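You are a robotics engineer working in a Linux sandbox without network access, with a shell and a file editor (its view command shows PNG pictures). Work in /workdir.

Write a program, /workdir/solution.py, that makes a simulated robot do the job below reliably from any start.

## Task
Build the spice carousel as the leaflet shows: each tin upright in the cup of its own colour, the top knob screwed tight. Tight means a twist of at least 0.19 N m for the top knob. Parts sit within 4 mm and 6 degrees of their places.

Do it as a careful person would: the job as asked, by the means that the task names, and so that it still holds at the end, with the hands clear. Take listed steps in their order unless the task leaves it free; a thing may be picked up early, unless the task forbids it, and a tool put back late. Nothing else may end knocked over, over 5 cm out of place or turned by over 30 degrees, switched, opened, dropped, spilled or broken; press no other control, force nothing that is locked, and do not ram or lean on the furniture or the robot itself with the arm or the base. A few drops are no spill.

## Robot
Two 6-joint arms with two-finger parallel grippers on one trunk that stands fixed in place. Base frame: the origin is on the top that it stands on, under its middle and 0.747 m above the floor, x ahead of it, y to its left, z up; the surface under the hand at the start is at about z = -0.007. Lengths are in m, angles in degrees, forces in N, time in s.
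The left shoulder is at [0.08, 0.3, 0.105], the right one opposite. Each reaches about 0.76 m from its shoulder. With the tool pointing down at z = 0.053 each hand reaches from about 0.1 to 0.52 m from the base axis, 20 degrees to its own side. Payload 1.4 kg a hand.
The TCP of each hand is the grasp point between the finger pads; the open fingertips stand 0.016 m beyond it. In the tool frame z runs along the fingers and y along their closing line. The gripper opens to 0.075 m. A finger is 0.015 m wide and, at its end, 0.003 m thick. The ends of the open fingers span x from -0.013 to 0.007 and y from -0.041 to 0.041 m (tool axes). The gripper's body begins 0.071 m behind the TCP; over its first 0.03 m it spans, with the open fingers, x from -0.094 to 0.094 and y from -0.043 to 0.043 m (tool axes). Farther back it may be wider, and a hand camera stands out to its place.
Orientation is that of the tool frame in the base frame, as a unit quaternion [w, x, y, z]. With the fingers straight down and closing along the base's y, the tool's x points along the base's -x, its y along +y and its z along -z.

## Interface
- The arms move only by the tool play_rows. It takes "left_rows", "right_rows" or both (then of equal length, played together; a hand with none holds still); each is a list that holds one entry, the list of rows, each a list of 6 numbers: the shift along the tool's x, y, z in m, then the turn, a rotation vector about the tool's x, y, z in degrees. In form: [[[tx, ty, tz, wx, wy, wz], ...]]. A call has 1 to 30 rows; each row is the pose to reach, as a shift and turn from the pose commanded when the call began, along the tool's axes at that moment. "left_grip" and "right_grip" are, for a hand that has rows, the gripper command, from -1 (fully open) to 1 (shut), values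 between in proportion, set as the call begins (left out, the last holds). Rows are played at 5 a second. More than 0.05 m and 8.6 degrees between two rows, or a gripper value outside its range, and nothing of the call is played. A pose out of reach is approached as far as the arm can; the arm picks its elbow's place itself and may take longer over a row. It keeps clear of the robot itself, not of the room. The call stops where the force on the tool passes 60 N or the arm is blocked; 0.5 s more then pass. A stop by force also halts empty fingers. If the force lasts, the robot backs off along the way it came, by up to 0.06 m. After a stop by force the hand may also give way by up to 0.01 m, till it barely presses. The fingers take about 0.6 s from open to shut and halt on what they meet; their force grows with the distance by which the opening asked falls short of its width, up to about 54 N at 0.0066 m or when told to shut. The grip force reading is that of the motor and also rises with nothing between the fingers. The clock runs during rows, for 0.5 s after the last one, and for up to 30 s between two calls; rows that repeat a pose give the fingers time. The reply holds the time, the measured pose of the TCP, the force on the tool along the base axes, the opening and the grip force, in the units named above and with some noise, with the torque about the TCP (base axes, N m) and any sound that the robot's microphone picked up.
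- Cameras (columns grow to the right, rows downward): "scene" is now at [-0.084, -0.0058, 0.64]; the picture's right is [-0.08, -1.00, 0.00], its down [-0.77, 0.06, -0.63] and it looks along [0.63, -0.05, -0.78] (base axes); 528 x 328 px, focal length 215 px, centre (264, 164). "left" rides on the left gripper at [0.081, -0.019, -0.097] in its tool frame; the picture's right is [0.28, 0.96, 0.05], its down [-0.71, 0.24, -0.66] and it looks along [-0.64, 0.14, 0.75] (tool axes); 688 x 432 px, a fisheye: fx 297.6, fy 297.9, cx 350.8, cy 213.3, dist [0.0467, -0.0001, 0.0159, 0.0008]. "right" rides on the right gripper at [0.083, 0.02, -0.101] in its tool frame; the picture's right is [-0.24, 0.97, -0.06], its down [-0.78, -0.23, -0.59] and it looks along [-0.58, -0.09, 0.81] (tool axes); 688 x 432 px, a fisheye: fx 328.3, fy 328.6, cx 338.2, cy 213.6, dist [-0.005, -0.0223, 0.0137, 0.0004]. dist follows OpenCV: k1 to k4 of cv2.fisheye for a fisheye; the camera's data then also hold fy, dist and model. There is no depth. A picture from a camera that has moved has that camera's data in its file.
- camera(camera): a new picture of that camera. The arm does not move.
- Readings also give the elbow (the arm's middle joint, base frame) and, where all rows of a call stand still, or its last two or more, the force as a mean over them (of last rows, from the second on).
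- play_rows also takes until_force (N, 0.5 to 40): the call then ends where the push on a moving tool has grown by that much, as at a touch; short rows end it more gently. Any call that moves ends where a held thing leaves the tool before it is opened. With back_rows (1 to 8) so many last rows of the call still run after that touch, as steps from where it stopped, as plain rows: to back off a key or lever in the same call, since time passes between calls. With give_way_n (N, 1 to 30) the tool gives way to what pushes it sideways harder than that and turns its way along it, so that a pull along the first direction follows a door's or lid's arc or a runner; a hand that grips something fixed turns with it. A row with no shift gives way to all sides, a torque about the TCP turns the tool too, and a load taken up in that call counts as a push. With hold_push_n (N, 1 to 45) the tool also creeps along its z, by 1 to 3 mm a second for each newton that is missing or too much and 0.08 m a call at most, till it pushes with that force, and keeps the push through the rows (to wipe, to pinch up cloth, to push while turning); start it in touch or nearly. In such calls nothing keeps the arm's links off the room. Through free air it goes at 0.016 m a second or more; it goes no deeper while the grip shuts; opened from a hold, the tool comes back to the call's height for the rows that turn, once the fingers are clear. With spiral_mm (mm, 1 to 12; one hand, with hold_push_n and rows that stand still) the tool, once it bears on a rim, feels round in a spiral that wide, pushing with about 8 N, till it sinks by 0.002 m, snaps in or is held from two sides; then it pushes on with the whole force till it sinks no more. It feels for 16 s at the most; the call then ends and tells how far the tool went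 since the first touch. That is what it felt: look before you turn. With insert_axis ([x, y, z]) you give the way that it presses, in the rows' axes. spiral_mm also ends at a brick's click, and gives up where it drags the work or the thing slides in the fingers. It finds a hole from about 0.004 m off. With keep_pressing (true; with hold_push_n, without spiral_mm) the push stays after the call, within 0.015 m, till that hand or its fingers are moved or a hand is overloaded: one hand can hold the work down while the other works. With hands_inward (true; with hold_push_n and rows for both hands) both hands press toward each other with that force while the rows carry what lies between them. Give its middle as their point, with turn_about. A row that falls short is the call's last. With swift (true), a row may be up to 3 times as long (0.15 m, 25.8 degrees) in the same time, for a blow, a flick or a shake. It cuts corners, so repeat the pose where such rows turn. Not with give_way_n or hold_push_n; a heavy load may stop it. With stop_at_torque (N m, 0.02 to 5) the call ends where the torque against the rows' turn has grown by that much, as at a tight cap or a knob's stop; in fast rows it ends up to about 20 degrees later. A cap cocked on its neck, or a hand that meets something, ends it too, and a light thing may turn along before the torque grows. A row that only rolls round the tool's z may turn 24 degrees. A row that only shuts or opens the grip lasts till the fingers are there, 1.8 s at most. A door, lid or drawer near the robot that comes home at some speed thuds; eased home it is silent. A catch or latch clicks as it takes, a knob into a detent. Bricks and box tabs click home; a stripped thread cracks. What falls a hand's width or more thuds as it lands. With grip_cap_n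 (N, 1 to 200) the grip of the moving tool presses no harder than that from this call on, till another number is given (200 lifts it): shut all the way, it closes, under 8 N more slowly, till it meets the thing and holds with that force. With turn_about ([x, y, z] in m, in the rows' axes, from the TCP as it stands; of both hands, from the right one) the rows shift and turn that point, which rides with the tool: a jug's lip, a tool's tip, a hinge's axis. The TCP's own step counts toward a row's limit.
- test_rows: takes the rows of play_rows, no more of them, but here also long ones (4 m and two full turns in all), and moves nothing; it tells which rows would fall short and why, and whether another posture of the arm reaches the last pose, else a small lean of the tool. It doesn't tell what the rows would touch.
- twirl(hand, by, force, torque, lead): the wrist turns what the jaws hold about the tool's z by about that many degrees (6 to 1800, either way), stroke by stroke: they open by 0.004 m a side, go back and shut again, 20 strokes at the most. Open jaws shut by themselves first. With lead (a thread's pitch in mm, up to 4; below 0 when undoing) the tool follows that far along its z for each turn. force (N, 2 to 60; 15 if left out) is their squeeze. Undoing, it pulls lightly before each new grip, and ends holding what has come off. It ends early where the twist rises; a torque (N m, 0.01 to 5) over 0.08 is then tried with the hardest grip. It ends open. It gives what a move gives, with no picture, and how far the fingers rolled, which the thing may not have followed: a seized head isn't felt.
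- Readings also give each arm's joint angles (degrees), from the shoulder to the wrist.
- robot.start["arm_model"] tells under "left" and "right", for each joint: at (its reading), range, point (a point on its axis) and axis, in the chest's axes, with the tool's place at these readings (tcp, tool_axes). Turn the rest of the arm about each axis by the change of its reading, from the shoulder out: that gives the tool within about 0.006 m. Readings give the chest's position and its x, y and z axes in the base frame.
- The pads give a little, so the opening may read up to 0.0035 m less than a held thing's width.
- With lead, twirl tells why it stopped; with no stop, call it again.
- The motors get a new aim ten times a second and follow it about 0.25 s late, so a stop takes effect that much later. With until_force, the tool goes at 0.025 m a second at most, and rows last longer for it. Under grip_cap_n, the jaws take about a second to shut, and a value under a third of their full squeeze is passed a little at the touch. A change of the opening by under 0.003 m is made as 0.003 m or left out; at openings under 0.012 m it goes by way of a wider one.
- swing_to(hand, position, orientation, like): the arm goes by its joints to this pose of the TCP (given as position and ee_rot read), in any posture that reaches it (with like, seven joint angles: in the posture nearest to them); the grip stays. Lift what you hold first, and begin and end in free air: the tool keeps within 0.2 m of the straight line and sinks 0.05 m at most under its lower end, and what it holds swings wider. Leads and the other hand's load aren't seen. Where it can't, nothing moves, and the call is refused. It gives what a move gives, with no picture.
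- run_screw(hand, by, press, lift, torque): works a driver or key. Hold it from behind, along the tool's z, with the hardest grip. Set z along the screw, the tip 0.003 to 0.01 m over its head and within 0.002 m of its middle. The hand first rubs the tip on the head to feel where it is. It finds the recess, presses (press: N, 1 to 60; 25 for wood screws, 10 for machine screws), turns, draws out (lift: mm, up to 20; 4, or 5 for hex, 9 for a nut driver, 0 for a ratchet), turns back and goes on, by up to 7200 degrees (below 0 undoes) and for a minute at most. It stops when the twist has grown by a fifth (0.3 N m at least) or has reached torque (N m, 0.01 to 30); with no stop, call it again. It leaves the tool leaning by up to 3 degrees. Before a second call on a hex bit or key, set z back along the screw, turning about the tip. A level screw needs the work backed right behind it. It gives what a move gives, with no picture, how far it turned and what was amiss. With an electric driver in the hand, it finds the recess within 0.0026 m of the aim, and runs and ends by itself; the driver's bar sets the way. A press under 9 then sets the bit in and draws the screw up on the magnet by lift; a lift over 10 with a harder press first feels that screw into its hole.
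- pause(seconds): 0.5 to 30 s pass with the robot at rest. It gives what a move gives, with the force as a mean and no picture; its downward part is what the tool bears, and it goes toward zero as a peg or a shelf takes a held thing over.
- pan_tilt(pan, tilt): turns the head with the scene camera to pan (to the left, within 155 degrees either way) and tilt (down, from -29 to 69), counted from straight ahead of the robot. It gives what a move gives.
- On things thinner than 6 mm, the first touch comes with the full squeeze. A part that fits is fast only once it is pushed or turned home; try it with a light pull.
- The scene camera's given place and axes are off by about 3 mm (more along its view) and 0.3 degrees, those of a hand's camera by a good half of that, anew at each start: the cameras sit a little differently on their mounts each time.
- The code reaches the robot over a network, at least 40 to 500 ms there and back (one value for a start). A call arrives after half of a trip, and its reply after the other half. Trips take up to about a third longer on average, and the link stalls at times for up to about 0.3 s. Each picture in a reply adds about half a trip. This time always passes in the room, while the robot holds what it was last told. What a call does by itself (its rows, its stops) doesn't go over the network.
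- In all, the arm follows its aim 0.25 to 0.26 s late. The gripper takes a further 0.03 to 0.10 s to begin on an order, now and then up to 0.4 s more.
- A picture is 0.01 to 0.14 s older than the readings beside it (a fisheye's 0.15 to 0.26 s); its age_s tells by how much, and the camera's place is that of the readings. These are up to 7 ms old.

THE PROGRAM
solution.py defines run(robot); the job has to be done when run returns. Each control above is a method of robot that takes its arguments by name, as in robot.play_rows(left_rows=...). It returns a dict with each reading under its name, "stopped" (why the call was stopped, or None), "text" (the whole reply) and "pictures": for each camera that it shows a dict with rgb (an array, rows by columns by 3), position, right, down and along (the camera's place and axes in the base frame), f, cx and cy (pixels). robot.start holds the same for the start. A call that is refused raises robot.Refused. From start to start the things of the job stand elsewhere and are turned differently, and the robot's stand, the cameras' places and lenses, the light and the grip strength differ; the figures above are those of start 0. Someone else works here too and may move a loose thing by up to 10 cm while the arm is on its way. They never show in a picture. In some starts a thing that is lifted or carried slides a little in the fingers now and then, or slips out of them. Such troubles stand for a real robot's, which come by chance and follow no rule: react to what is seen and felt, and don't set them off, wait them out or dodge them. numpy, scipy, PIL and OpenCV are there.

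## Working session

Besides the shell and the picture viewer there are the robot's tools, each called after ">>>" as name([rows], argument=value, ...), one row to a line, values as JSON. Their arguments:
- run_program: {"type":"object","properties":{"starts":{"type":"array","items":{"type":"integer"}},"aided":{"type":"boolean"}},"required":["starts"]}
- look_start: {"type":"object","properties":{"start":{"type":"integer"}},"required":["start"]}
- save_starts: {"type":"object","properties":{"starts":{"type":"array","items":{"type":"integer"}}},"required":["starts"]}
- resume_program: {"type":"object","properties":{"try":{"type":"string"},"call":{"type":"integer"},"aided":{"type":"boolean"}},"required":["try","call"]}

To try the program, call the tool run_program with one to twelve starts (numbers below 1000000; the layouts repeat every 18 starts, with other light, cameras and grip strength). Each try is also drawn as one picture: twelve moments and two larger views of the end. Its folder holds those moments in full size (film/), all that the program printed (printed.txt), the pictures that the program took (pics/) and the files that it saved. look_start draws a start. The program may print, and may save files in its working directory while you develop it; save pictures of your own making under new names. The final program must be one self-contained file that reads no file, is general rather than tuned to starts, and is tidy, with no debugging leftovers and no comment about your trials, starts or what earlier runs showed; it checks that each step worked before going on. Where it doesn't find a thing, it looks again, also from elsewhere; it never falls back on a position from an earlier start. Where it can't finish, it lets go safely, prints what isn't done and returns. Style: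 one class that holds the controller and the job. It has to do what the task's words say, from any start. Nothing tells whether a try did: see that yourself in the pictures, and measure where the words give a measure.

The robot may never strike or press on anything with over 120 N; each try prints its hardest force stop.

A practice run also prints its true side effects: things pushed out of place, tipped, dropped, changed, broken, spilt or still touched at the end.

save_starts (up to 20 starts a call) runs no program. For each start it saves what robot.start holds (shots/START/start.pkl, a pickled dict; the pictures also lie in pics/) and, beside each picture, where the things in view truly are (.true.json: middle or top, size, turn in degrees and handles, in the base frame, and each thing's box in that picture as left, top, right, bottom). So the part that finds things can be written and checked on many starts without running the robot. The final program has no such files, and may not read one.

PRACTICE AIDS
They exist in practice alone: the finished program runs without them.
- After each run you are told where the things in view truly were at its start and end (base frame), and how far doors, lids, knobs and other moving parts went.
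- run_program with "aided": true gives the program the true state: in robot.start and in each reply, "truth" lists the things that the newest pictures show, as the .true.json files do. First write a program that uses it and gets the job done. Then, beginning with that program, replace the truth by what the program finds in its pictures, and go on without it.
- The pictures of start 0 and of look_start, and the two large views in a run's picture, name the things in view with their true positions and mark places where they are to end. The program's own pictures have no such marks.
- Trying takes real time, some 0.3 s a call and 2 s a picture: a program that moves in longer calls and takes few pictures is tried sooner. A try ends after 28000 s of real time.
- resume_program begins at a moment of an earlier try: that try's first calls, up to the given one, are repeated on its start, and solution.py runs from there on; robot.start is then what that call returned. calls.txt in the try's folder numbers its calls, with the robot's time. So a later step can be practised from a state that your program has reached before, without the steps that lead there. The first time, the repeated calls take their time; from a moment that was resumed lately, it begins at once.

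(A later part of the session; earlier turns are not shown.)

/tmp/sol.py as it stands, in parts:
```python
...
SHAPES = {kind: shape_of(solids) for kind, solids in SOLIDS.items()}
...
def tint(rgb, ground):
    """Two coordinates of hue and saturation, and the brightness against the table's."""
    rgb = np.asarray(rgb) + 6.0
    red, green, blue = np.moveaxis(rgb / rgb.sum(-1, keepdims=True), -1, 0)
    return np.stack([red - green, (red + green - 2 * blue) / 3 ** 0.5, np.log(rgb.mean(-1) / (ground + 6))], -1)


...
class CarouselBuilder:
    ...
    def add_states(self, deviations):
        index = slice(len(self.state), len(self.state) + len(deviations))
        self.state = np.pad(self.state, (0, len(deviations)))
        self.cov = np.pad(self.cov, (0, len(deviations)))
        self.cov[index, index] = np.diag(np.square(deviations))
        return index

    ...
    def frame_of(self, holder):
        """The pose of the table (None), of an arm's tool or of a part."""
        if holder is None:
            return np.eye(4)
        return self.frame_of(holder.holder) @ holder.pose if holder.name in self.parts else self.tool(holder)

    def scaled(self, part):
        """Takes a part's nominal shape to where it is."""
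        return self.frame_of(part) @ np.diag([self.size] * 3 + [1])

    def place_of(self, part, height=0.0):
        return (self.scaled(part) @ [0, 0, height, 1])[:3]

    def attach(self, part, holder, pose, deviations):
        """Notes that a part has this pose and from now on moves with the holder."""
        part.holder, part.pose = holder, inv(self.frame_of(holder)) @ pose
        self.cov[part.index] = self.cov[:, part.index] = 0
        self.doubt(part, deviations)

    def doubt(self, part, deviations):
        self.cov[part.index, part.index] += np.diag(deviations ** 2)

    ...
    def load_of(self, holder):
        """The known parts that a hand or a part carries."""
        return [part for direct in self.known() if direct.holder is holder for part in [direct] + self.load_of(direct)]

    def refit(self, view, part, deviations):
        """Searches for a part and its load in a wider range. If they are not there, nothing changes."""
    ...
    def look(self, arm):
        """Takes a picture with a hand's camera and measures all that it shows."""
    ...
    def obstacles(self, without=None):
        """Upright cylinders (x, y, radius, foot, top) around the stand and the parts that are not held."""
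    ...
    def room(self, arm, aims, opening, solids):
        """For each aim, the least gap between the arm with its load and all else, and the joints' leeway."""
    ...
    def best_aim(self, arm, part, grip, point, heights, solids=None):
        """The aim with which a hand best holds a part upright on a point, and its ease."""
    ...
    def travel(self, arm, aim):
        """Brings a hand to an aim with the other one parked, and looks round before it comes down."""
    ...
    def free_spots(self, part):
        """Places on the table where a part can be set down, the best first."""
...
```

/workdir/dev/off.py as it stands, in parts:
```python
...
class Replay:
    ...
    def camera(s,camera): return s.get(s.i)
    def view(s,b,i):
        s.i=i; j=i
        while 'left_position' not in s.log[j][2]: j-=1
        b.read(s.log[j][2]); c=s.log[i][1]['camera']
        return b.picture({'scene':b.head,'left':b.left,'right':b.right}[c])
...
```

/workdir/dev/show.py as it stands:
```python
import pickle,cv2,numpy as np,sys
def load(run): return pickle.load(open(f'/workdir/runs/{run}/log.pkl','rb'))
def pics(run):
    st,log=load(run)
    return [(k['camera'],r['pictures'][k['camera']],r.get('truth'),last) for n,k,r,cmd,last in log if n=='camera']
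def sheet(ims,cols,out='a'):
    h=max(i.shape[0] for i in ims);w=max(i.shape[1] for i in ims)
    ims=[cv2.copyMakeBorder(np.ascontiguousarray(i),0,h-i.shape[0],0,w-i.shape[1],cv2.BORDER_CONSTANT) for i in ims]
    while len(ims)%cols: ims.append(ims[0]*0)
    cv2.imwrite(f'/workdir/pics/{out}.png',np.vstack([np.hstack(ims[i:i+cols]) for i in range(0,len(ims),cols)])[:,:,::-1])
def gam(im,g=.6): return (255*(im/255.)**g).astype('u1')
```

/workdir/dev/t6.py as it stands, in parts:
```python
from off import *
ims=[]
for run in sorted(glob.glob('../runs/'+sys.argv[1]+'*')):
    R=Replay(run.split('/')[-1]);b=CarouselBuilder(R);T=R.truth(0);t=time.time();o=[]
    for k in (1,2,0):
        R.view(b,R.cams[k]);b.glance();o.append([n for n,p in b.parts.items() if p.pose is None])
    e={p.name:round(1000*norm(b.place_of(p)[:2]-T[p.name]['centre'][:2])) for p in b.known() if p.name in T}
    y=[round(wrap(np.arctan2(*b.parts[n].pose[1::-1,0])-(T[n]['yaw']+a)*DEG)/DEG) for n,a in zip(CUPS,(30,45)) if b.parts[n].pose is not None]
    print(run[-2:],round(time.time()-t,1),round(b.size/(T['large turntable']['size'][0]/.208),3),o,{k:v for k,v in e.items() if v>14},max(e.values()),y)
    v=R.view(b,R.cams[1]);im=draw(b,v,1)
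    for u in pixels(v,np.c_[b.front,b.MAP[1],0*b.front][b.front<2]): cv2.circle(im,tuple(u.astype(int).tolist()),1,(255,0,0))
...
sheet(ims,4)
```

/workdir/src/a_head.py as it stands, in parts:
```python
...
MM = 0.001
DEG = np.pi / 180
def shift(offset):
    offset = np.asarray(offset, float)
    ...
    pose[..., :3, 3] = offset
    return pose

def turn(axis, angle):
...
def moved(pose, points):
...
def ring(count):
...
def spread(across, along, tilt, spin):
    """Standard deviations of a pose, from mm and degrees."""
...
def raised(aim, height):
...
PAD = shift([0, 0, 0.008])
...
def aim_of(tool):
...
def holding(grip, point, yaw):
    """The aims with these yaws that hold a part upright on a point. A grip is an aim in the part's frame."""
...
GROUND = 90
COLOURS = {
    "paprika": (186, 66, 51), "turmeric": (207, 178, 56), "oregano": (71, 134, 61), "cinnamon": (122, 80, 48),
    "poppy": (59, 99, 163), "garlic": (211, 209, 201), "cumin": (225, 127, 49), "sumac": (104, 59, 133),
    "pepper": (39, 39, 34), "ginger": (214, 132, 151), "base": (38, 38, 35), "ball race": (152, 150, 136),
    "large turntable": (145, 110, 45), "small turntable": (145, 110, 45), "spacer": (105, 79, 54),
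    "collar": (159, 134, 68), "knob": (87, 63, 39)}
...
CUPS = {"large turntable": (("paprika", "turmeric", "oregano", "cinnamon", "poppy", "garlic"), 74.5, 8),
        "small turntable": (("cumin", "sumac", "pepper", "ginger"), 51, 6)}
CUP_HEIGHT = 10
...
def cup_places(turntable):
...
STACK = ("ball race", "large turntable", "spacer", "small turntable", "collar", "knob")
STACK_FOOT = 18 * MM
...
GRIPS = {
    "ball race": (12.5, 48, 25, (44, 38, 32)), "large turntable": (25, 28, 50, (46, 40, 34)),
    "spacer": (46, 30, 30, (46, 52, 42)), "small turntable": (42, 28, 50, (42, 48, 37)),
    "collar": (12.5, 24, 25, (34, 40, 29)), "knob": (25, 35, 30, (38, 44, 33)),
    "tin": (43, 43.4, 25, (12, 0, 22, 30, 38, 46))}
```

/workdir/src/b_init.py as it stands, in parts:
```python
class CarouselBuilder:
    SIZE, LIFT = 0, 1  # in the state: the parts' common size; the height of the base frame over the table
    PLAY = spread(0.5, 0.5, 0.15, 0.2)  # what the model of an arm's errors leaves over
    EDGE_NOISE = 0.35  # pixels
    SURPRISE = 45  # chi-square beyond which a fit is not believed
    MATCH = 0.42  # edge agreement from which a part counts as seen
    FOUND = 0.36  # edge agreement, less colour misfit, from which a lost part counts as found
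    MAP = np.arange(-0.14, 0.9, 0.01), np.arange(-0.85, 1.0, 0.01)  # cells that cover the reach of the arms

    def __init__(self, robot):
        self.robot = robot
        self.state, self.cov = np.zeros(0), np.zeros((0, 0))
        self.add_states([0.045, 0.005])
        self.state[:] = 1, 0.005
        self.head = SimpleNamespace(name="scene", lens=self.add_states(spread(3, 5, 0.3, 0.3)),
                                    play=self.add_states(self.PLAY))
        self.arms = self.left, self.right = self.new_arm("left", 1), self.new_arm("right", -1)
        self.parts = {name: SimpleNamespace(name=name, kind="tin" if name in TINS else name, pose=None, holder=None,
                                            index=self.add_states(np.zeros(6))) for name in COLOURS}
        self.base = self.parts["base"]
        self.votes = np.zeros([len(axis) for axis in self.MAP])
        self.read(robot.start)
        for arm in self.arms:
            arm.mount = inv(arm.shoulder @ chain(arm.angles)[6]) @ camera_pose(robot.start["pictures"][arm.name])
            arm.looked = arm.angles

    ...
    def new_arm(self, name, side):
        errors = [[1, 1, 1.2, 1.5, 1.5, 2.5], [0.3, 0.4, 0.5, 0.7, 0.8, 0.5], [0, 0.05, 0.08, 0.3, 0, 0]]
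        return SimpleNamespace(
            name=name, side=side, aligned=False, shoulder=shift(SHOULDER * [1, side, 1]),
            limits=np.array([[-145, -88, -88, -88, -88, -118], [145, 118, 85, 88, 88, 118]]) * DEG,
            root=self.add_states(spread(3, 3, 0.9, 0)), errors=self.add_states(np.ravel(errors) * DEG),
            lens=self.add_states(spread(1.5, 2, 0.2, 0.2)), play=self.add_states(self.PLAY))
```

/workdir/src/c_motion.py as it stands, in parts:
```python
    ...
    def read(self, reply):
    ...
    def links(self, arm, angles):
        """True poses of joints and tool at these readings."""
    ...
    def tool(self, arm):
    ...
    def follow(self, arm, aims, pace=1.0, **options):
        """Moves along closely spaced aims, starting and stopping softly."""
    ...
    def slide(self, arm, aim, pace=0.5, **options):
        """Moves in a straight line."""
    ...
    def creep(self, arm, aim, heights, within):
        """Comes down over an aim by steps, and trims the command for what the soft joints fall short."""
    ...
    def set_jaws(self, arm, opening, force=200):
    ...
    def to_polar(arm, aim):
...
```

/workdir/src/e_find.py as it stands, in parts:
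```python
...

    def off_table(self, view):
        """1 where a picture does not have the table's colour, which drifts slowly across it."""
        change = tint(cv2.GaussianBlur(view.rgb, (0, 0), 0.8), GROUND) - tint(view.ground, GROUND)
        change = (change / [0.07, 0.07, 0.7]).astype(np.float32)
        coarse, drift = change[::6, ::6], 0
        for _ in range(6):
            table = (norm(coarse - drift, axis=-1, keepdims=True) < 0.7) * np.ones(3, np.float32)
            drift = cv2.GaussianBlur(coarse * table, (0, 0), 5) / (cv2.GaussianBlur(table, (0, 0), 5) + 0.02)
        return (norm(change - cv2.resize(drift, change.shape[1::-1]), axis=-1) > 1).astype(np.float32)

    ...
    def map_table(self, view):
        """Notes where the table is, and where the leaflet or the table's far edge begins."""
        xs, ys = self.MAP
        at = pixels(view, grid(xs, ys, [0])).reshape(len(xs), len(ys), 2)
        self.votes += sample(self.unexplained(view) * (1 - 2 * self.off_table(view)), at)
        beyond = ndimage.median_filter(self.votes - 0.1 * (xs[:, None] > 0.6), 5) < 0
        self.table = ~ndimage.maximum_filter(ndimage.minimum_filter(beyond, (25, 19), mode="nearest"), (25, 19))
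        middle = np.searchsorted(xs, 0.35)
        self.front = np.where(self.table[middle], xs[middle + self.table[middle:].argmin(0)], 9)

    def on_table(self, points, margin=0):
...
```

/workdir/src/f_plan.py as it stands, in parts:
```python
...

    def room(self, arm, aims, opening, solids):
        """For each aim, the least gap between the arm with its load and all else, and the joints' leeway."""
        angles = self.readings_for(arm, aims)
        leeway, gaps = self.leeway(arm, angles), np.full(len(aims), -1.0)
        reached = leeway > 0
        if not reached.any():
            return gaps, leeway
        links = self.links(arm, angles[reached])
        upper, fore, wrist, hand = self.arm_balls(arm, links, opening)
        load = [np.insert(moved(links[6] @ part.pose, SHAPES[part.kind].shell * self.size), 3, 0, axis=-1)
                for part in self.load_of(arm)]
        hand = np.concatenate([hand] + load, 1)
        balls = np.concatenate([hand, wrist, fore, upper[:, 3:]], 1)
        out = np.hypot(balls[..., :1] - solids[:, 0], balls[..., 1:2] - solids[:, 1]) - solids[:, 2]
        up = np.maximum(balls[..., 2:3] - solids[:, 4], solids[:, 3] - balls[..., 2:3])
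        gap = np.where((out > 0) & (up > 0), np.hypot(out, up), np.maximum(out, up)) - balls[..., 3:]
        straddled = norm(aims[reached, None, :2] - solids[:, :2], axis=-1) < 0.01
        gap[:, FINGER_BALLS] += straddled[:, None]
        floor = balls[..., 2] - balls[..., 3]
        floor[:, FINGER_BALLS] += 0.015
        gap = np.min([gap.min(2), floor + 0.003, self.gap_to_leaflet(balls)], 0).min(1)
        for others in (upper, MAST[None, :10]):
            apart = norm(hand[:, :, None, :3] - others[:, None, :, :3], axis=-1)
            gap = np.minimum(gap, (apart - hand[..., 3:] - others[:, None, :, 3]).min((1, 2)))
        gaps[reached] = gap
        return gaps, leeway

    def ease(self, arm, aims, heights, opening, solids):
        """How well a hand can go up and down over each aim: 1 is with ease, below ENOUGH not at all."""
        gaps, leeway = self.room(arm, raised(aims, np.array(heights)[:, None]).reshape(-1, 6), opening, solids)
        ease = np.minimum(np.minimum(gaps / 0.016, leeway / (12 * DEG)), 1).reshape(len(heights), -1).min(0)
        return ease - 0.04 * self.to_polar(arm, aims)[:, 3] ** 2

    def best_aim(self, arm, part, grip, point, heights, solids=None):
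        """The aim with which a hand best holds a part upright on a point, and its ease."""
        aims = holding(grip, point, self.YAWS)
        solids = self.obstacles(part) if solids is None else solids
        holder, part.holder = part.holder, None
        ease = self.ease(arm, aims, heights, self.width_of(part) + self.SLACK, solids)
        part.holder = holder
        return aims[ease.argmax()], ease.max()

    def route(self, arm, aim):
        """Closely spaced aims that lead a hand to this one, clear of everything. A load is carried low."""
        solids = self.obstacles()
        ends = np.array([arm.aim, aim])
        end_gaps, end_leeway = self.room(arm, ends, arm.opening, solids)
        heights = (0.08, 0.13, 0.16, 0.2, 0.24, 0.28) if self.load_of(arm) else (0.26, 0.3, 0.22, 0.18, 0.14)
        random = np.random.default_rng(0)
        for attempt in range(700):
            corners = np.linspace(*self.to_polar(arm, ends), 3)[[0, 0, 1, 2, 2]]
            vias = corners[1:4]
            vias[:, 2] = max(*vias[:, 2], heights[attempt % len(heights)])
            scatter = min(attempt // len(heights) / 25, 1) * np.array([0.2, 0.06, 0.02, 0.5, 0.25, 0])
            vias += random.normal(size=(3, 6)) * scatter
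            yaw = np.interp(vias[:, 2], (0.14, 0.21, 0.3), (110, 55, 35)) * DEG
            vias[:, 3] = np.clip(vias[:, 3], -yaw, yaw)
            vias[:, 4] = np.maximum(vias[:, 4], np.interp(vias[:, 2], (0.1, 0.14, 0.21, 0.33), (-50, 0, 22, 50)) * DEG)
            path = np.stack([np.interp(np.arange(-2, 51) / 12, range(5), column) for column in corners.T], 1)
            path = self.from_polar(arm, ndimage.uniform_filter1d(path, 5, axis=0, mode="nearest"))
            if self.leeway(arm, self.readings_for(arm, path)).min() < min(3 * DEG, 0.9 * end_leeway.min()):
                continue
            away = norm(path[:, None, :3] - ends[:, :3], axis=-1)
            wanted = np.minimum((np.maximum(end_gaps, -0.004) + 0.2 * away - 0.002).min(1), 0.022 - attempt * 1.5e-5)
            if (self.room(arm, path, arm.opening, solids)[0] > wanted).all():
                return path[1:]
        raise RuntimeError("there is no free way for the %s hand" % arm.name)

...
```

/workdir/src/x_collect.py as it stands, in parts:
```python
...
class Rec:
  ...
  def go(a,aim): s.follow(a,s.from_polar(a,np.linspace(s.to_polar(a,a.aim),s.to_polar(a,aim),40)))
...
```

View /workdir/pics/a.png

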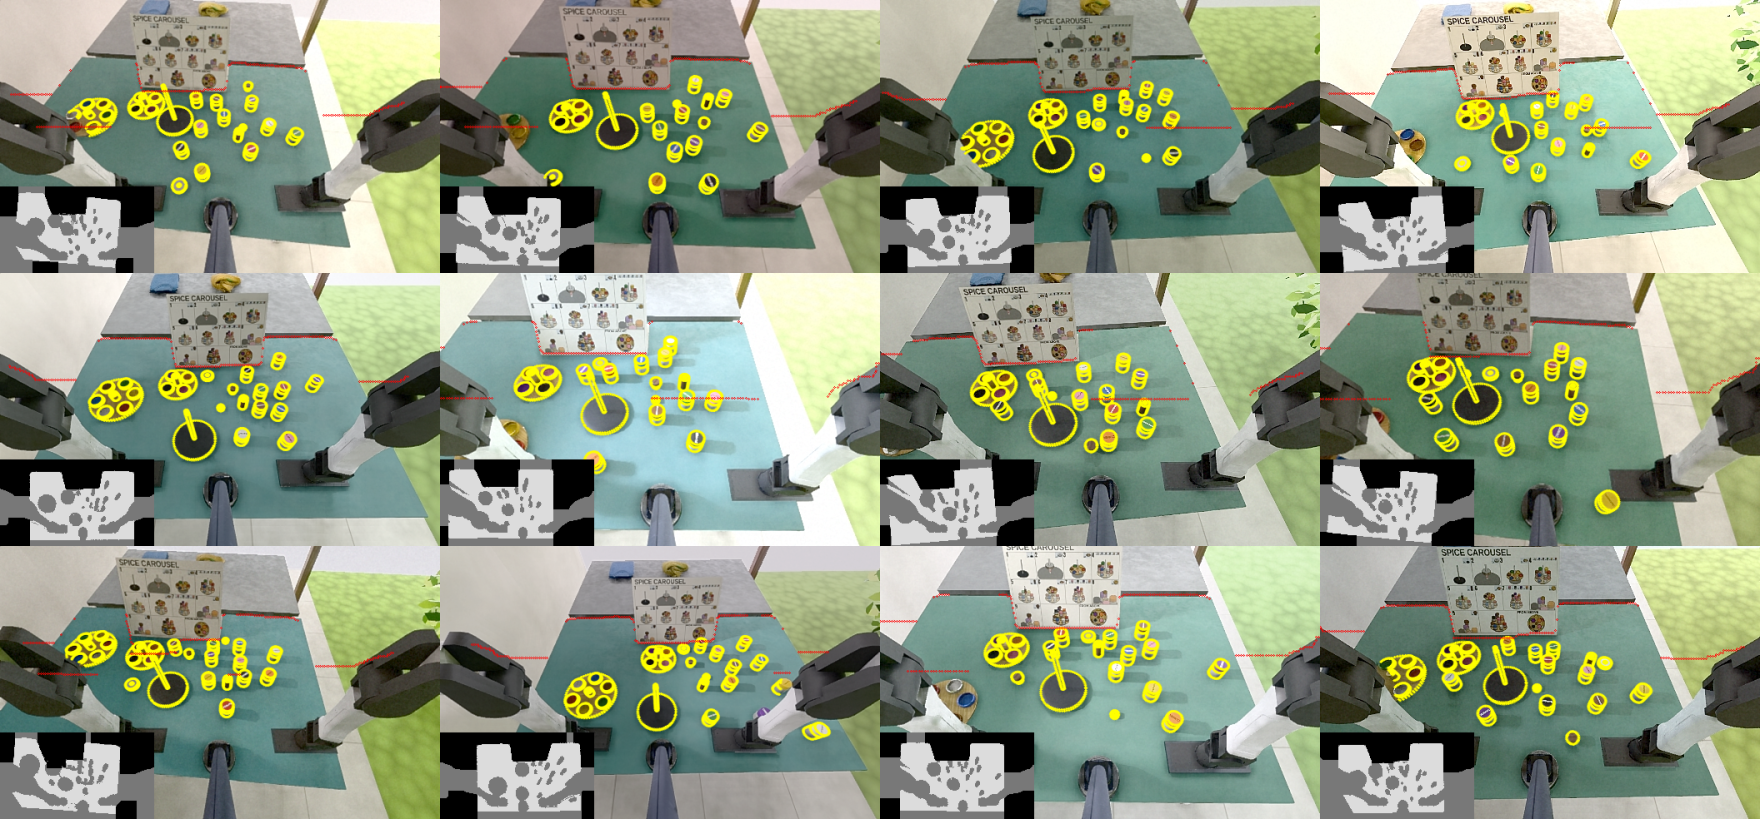

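```bash
cd /workdir/dev && cat > t7.py <<'E'
from off import *
ims=[]
for s in (45,42,38,40):
    R=Replay('014_start%d'%s);b=CarouselBuilder(R);v=R.view(b,R.cams[1])
    t=tint(cv2.GaussianBlur(v.rgb,(0,0),.8),GROUND);g=tint(v.ground,GROUND);print(s,v.ground,g)
    ims+=[v.rgb.astype('u1')]+[cv2.applyColorMap(np.clip(128+(t[...,k]-g[k])*128/.15,0,255).astype('u1'),cv2.COLORMAP_JET)[...,::-1] for k in (0,1)]
sheet([cv2.resize(i,None,fx=.75,fy=.75,interpolation=cv2.INTER_AREA) for i in ims],3)
E
python t7.py
```

```text
45 [52.235 83.239 77.487] [-0.134 -0.049 -0.221]
42 [126.773 172.19  179.457] [-0.091 -0.07   0.544]
38 [45.859 72.818 56.643] [-0.139  0.016 -0.399]
40 [ 94.793 144.352 122.242] [-0.131 -0.008  0.276]
```

View /workdir/pics/a.png

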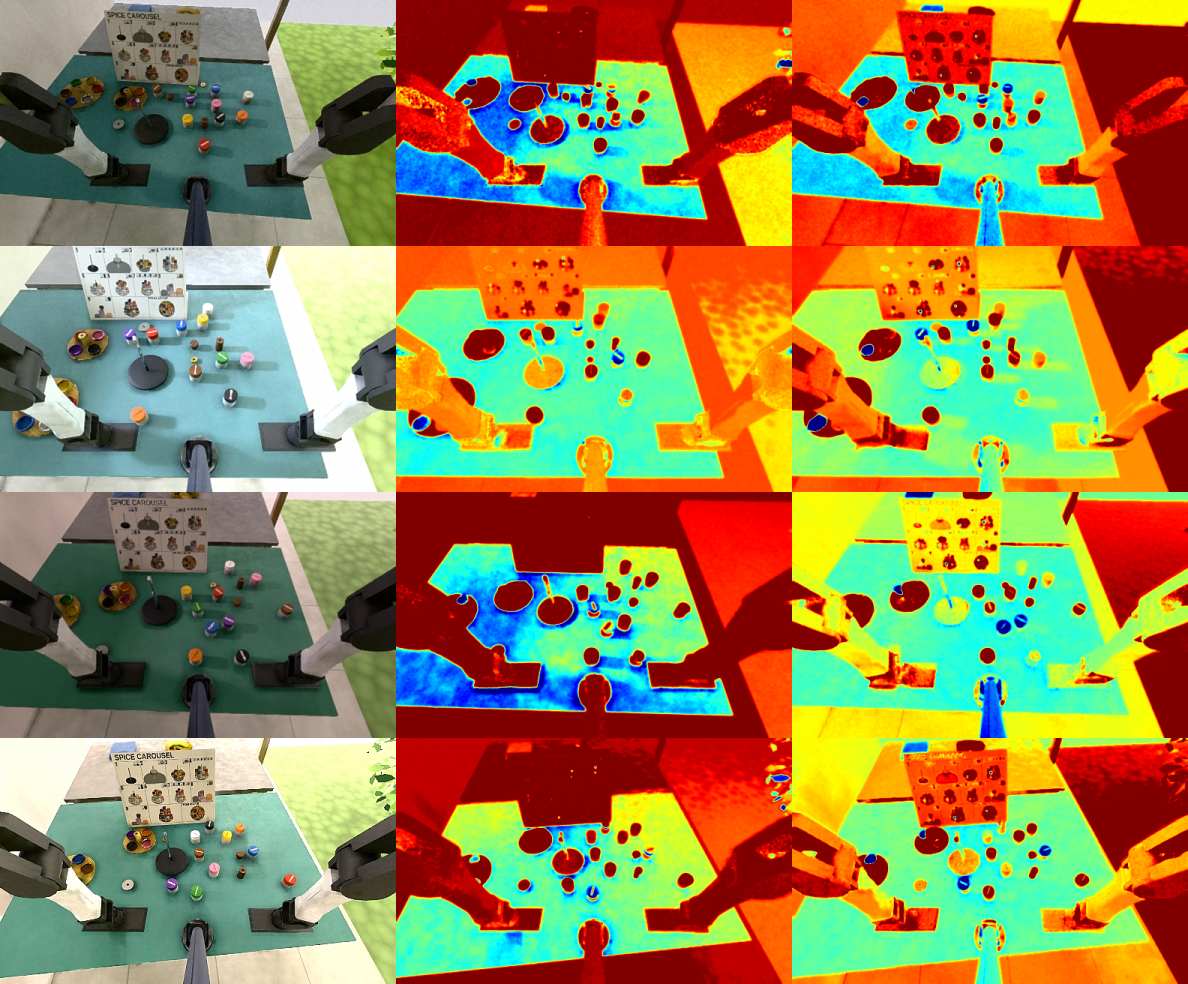

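```bash
cd /workdir && cat > dev/ed.py <<'E'
import re,glob
def sub(a,b):
    fs=[f for f in glob.glob('/workdir/src/*.py') if a in open(f).read()]
    assert len(fs)==1,(a[:80],fs); s=open(fs[0]).read(); assert s.count(a)==1,(a[:80],s.count(a)); open(fs[0],'w').write(s.replace(a,b))
def fn(name,b):
    """replace whole def"""
    pat=re.compile(r'^( *)def %s\(.*?\n(?=\n*(?:\Z|\1\S|\S))'%name,re.S|re.M)
    fs=[f for f in glob.glob('/workdir/src/[a-w]*.py') if pat.search(open(f).read())]; assert len(fs)==1,(name,fs)
    s=open(fs[0]).read(); open(fs[0],'w').write(pat.sub(lambda m:b.lstrip('\n'),s,1))
E
cd dev && python - <<'E'
from ed import *
fn('off_table','''
    def off_table(self, view):
        """1 where a picture does not have the table's green, which shadows only deepen."""
        colour, ground = tint(cv2.GaussianBlur(view.rgb, (0, 0), 0.8), GROUND), tint(view.ground, GROUND)
        return ((colour[..., 0] > 0.42 * ground[0]) | (abs(colour[..., 1] - ground[1]) > 0.11)).astype(np.float32)
''')
sub('''        middle = np.searchsorted(xs, 0.35)
        self.front = np.where(self.table[middle], xs[middle + self.table[middle:].argmin(0)], 9)
''','''        ahead = self.table[xs > 0.35]
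        self.front = np.where(ahead[0] & ~ahead[-1], xs[xs > 0.35][ahead.argmin(0)], 9)
''')
E
python t6.py 014
```

```text
36 2.9 0.981 [[], [], []] {} 14 [1, -1]
38 3.3 0.994 [['ball race', 'large turntable'], ['ball race', 'large turntable'], ['large turntable']] {} 5 [-1]
39 2.9 0.998 [['garlic'], ['garlic'], ['garlic']] {} 6 [0, -1]
40 2.9 0.996 [['large turntable'], ['large turntable'], ['large turntable']] {} 7 [-1]
41 2.6 0.998 [['turmeric'], ['turmeric'], ['turmeric']] {} 3 [0, 0]
42 3.0 1.008 [['garlic', 'large turntable'], ['large turntable'], ['large turntable']] {} 4 [0]
43 2.8 1.011 [['large turntable'], ['large turntable'], ['large turntable']] {} 12 [0]
44 2.7 1.005 [['large turntable', 'collar'], ['large turntable'], ['large turntable']] {} 9 [-1]
45 3.2 1.027 [[], [], []] {'oregano': 17, 'cinnamon': 21, 'poppy': 16, 'garlic': 15, 'sumac': 16, 'base': 15, 'ball race': 17, 'large turntable': 27, 'small turntable': 21, 'collar': 18} 27 [0, -1]
46 3.7 0.993 [['sumac'], ['sumac'], ['sumac']] {} 12 [0, -1]
47 2.9 0.989 [['oregano', 'large turntable'], ['large turntable'], ['large turntable']] {} 5 [0]
48 2.4 1.0 [[], [], []] {} 4 [-1, -1]
```

View /workdir/pics/a.png

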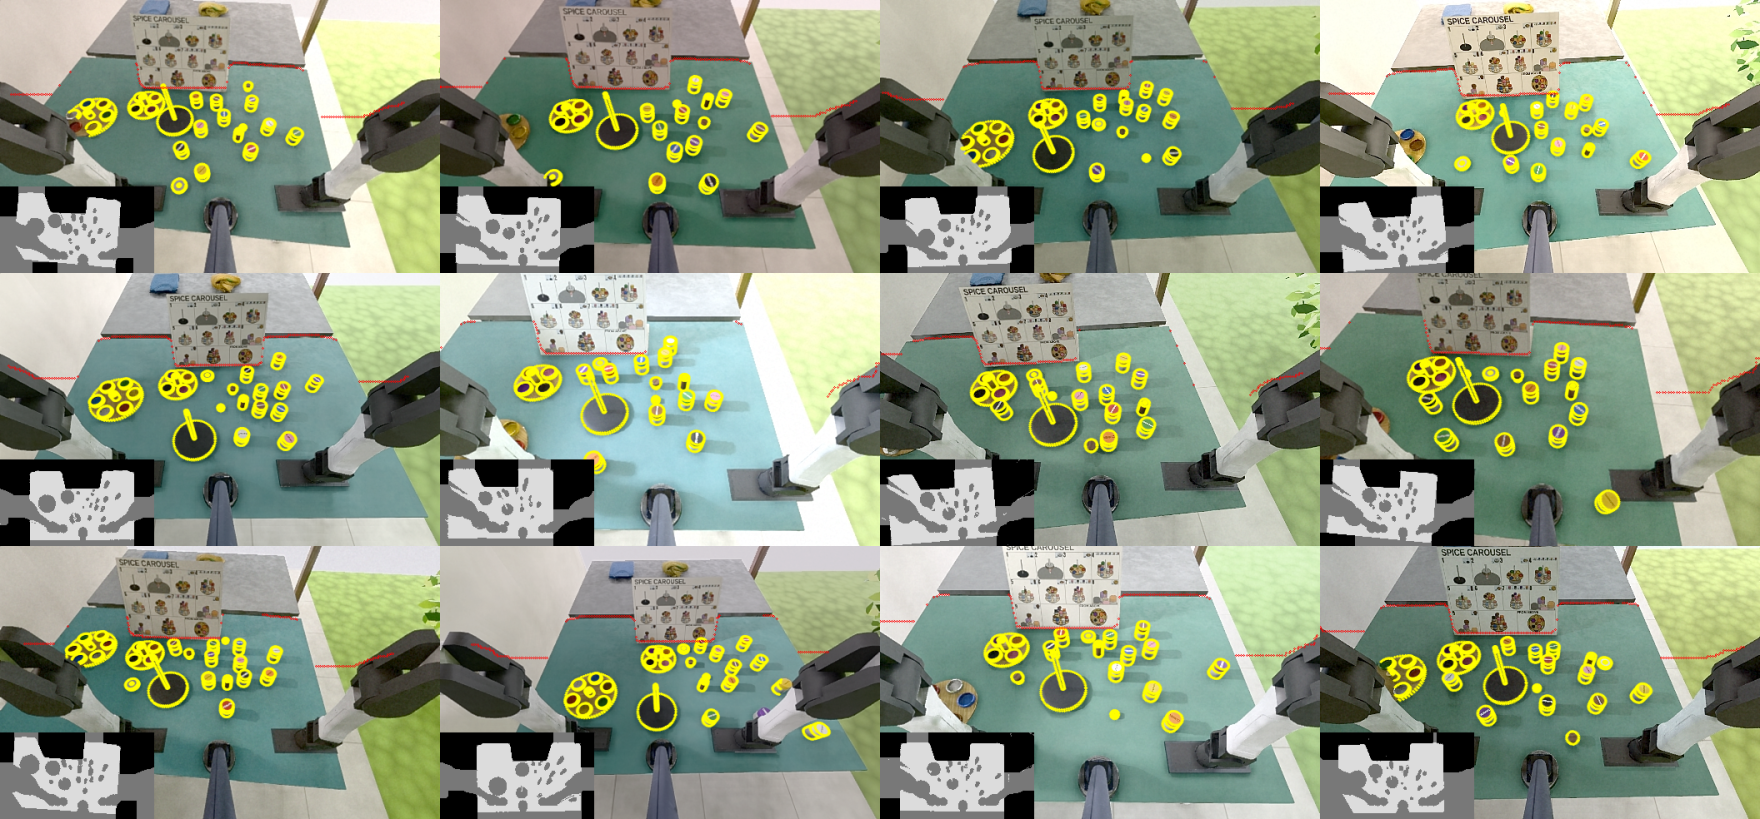

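```bash
cd /workdir/dev && python - <<'E'
from ed import *
sub('xs[xs > 0.35][ahead.argmin(0)], 9)','np.maximum(xs[xs > 0.35][ahead.argmin(0)], 0.5), 9)')
sub('def room(self, arm, aims, opening, solids):','def room(self, arm, aims, opening, solids, load=()):')
sub('''        load = [np.insert(moved(links[6] @ part.pose, SHAPES[part.kind].shell * self.size), 3, 0, axis=-1)
                for part in self.load_of(arm)]
        hand = np.concatenate([hand] + load, 1)
''','''        for part in load:
            shell = moved(links[6] @ part.pose, SHAPES[part.kind].shell * self.size)
            hand = np.concatenate([hand, np.insert(shell, 3, 0, axis=-1)], 1)
''')
sub('self.room(arm, ends, arm.opening, solids)','self.room(arm, ends, arm.opening, solids, load)')
sub('self.room(arm, path, arm.opening, solids)','self.room(arm, path, arm.opening, solids, load)')
sub('''        solids = self.obstacles()
        ends = np''','''        solids, load = self.obstacles(), self.load_of(arm)
        ends = np''')
sub('0.24, 0.28) if self.load_of(arm) else','0.24, 0.28) if load else')
sub('''        holder, part.holder = part.holder, None
        ease = self.ease(arm, aims, heights, self.width_of(part) + self.SLACK, solids)
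        part.holder = holder
''','''        ease = self.ease(arm, aims, heights, self.width_of(part) + self.SLACK, solids)
''')
sub('''        return ease - 0.04 * self.to_polar(arm, aims)[:, 3] ** 2''','''        polar = self.to_polar(arm, aims)
        return ease * (1 - 0.05 * polar[:, 3] ** 2 - 0.8 * np.maximum(polar[:, 1] - 0.4, 0))''')
sub('''    MAP = np''','''    ENOUGH = 0.3  # ease from which an aim is used
    SLACK = 0.014  # how much wider than a part the jaws open
    HOVER = 0.07  # height over its grip from which a hand comes down on a part
    YAWS = np.arange(-180, 180, 10) * DEG
    MAP = np''')
sub('aligned=False, shoulder','aligned=False, parked=False, post_seen_at=np.zeros(3),\n            shoulder')
sub('''pose=None, holder=None,
                                            index=''','''pose=None, holder=None,
                                            done=False, index=''')
sub('''self.add_states(np.zeros(6))) for name in COLOURS}''','''self.add_states(np.zeros(6))) for name in COLOURS}''')
E
cd .. && cat > src/g_hand.py <<'E'

    # ------------------------------------------------------------ taking and placing

    def width_of(self, part):
        return GRIPS[part.kind][1] * MM * self.size

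    def seat_of(self, part):
        """What carries a part in the carousel, where its foot belongs, and how far over that it enters."""
        if part.kind == "tin":
            holder = next(self.parts[name] for name in CUPS if part.name in CUPS[name][0])
            place, depth = cup_places(holder.name)[part.name] * MM, CUP_HEIGHT * MM
        else:
            height = STACK_FOOT + sum(SHAPES[name].height for name in STACK[:STACK.index(part.name)])
            holder, place, depth = self.base, (0, 0, height), SHAPES["base"].height - height
        return SimpleNamespace(holder=holder, point=(self.scaled(holder) @ [*place, 1])[:3], depth=depth * self.size)

    def seat_aim(self, arm, part, grip):
        seat = self.seat_of(part)
        heights = np.linspace(max(seat.depth - 0.05, 0), seat.depth + 0.025, 3)
        return self.best_aim(arm, part, grip, seat.point, heights)

    def plan_pick(self, part, arms, pitches, point=None, onward=False, solids=None):
        """The best hand and aim to take a part, or None. With onward, the grip must also suit its seat."""
        best, best_worth = None, 0
        point = self.place_of(part) if point is None else point
        for arm in arms:
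            for rank, pitch in enumerate(pitches):
                grip = np.array([0, 0, GRIPS[part.kind][0] * MM, 0, pitch * DEG, 0])
                aim, ease = self.best_aim(arm, part, grip, point, (0, 0.03, self.HOVER), solids)
                if onward and ease > self.ENOUGH:
                    ease = min(ease, self.seat_aim(arm, part, grip)[1])
                worth = ease - 0.03 * rank - 0.05 * arm.parked
                if ease > self.ENOUGH and worth > best_worth:
                    best, best_worth = (arm, aim), worth
        return best

    def spot(self, arm, part, deviations):
        """Looks with a hand's camera. Tells whether a part is there, give or take these deviations."""
        view = self.look(arm)
        return self.seen(view, part) or self.refit(view, part, deviations)

    def check_hold(self, arm):
        for part in self.load_of(arm):
            if arm.opening < self.width_of(part) - 0.012:
                part.pose = part.holder = None
                raise RuntimeError("the %s is not in the hand" % part.name)

    def pick(self, arm, part, aim):
        height, _, force, _ = GRIPS[part.kind]
        self.set_jaws(arm, self.width_of(part) + self.SLACK)
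        self.travel(arm, raised(aim, self.HOVER))
        for heights, within in (((0.035,), 5 * MM), ((0.014, 0), 1.2 * MM)):
            if not self.spot(arm, part, spread(8, 0, 0, 4)):
                part.pose = None
                raise RuntimeError("the %s is not where it was" % part.name)
            self.creep(arm, np.r_[self.place_of(part) + [0, 0, height * MM], aim[3:]], heights, within)
        pose = self.frame_of(part)
        self.set_jaws(arm, 0, force)
        self.attach(part, arm, pose, spread(1.5, 1, 1, 1))
        self.slide(arm, raised(arm.aim, self.HOVER), 0.4)
        self.check_hold(arm)

    def watch(self, arm, part):
        """Measures how a part now lies in the hand, and all else in sight."""
        self.check_hold(arm)
        self.doubt(part, spread(1, 1, 1.5, 0.5))
        if not self.spot(arm, part, spread(5, 6, 10, 2)):
            raise RuntimeError("the %s can't be seen in the hand" % part.name)

    def aim_for(self, arm, part, point):
        """The aim, at the present yaw, that sets the held part upright on a point."""
        return holding(aim_of(inv(part.pose)), point, arm.aim[3])

    def height_over_seat(self, part):
        return self.place_of(part)[2] - self.seat_of(part).point[2]

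    def enter(self, arm, part):
        """Starts the held part into its cup or onto the post. Where it stops short, tries round about."""
        offsets = np.vstack([np.zeros((2, 3)), ring(6)[[0, 3, 1, 4, 2, 5]] * 1.6 * MM, ring(10) * 3.2 * MM])
        for attempt, offset in enumerate(offsets):
            self.watch(arm, part)
            seat = self.seat_of(part)
            mouth = seat.point + [0, 0, seat.depth] + turn(2, arm.aim[3])[:3, :3] @ offset
            self.creep(arm, self.aim_for(arm, part, mouth), (0.016, 0.009, 0.004)[min(attempt, 1):], 0.6 * MM)
            self.slide(arm, raised(arm.aim, -0.013), 0.12)
            if self.height_over_seat(part) < seat.depth - (2.5 if part.name == "knob" else 4.5) * MM:
                return
            self.slide(arm, raised(arm.aim, 0.026), 0.3)
        raise RuntimeError("the %s does not go in" % part.name)

    def wiggle(self, arm, width):
        circle = ring(16)[np.r_[:16, 0], :2] * np.sin(np.linspace(0, np.pi, 17))[:, None] ** 0.3
        swing = np.c_[circle * width, np.zeros((17, 2)), circle * width / MM * DEG]
        self.follow(arm, arm.aim + np.vstack([swing, -swing]), 0.15)

    def lower(self, arm, part, height):
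        """Lowers the held part to this height over its seat, and eases it past where it catches."""
        for stuck in range(4):
            aim = self.aim_for(arm, part, self.seat_of(part).point + [0, 0, height - 0.002])
            self.slide(arm, np.r_[arm.aim[:2], aim[2], arm.aim[3:]], 0.25)
            if self.height_over_seat(part) < height + 0.003:
                return True
            self.wiggle(arm, (2 + stuck) * MM)
        return False

    def lean_back(self, arm, part):
        """Leans the hand round a part on the post so that it can pass the post's top. Gives how low it can go."""
        heights = np.r_[np.arange(self.height_over_seat(part), 0, -0.008), 0]
        aims = np.vstack([arm.aim] + [np.r_[arm.aim[:3], arm.aim[3] + yaw * DEG, pitch * DEG, arm.aim[5]]
                                      for yaw in range(-90, 91, 10) for pitch in (50, 54, 58)])
        gaps, leeway = self.room(arm, raised(aims, heights[:, None] - heights[0]).reshape(-1, 6),
                                 self.width_of(part) + self.SLACK, self.obstacles(part))
        free = np.cumprod(((gaps > 0.005) & (leeway > 2 * DEG)).reshape(len(heights), -1), 0).sum(0)
        best = np.argmax(free + 1.5 * (np.arange(len(aims)) == 0) - 2 * norm(aims - arm.aim, axis=1))
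        if best:
            pose, before = self.frame_of(part), self.tool(arm) @ PAD
            self.set_jaws(arm, 0, 12)
            self.slide(arm, aims[best] + [0, 0, 0, 0, 2 * DEG, 0], 0.5)
            self.slide(arm, aims[best], 0.5)
            self.set_jaws(arm, 0, GRIPS[part.kind][2])
            pose = shift([0, 0, (self.tool(arm) @ PAD - before)[2, 3]]) @ pose @ turn(2, aims[best, 3] - aims[0, 3])
            self.attach(part, arm, pose, spread(1, 1, 1, 2))
        return heights[max(free[best] - 1, 0)]

    def let_go(self, arm, part, holder, point):
        """Opens, draws back a little and looks. Tells whether the part stands upright on the point."""
        spin = np.arctan2(*self.frame_of(part)[1::-1, 0])
        self.set_jaws(arm, self.width_of(part) + 0.01)
        self.attach(part, holder, shift(point) @ turn(2, spin), spread(2, 0, 0, 3))
        if holder:
            self.doubt(part, spread(0, 2, 2, 0))
            self.doubt(self.base, spread(0.5, 0, 0, 0))
        self.slide(arm, raised(arm.aim, 0.032), 0.3)
        return self.spot(arm, part, spread(4, 8, 6, 8) if holder else spread(6, 0, 0, 8))

    def insert(self, arm, part, aim):
        """Brings the held part to its seat and checks that it sits there."""
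        depth = self.seat_of(part).depth
        self.travel(arm, raised(aim, depth + 0.025))
        self.enter(arm, part)
        lowest = 0
        if all(self.lower(arm, part, max(depth - step, 0)) for step in (0.026, 0.05)[:1 + (depth > 0.026)]):
            if depth > 0.05:
                lowest = self.lean_back(arm, part)
                for height in np.linspace(depth - 0.05, lowest, 5)[1:]:
                    if not self.lower(arm, part, height):
                        break
        seat = self.seat_of(part)
        seen = self.let_go(arm, part, seat.holder, seat.point)
        top = max(seat.depth, SHAPES[part.kind].height * self.size)
        self.slide(arm, raised(arm.aim, max(seat.point[2] + top + 0.03 - arm.aim[2], 0)), 0.6)
        if not seen:
            raise RuntimeError("the %s can't be seen in its place" % part.name)
        self.confirm(part)

    def confirm(self, part):
        """Marks a part as done if it was measured in its seat."""
        seat, pose = self.seat_of(part), self.frame_of(part)
        if norm(pose[:3, 3] - seat.point) > 3.8 * MM or norm(pose[:2, 2]) > 5 * DEG:
            raise RuntimeError("the %s does not sit right" % part.name)
        part.done = True

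    def set_down(self, arm, part):
        """Sets the held part on a free spot, if possible one from which it can go straight to its seat."""
        grip, tried, choice = aim_of(inv(part.pose)), [], None
        for spot in self.free_spots(part):
            if len(tried) < 80 and norm(spot - arm.shoulder[:3, 3]) < 0.62 and all(
                    norm(spot - other) > 0.035 for other in tried):
                tried.append(spot)
                aim, ease = self.best_aim(arm, part, grip, spot, (0, 0.03, self.HOVER))
                if ease > self.ENOUGH:
                    choice = choice or (spot, aim)
                    if self.plan_pick(part, self.arms_for(part), GRIPS[part.kind][3], spot, onward=self.due() is part):
                        choice = spot, aim
                        break
        if choice is None:
            raise RuntimeError("there is no place to set the %s down" % part.name)
        spot, aim = choice
        self.travel(arm, raised(aim, self.HOVER))
        self.watch(arm, part)
        self.creep(arm, self.aim_for(arm, part, spot), (0.03, 0.006), 3 * MM)
        self.slide(arm, raised(arm.aim, -0.009), 0.15)
        if not self.let_go(arm, part, None, spot):
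            part.pose = None
        self.slide(arm, raised(arm.aim, 0.04))

    # ------------------------------------------------------------ the knob

    def strokes(self, arm, pitch):
        """The least and the greatest yaw between which a hand can turn the knob."""
        knob = self.parts["knob"]
        point = self.seat_of(knob).point
        yaws = np.arctan2(*(point - arm.shoulder[:3, 3])[1::-1]) + np.arange(-65, 66, 5) * DEG
        aims = holding(np.array([0, 0, GRIPS["knob"][0] * MM, 0, pitch, 0]), point, yaws)
        runs, _ = ndimage.label(self.ease(arm, aims, (0, 0.018), self.width_of(knob) + self.SLACK,
                                          self.obstacles(knob)) > self.ENOUGH)
        if not runs.any():
            return 0, 0
        return yaws[runs == np.bincount(runs)[1:].argmax() + 1][[0, -1]]

    def twist(self, arm):
        return self.reply[arm.name + "_torque"][2]

    def screw(self, arm, knob):
        """Screws the held knob down stroke by stroke, and tightens it."""
        pitch = np.clip(arm.aim[4], 30 * DEG, 46 * DEG)
        last, first = self.strokes(arm, pitch)
        for stroke in range(70):
            idle = self.twist(arm)
            while arm.aim[3] > last + 3 * DEG:
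                pass
E
echo
```

```text
(no output)
```

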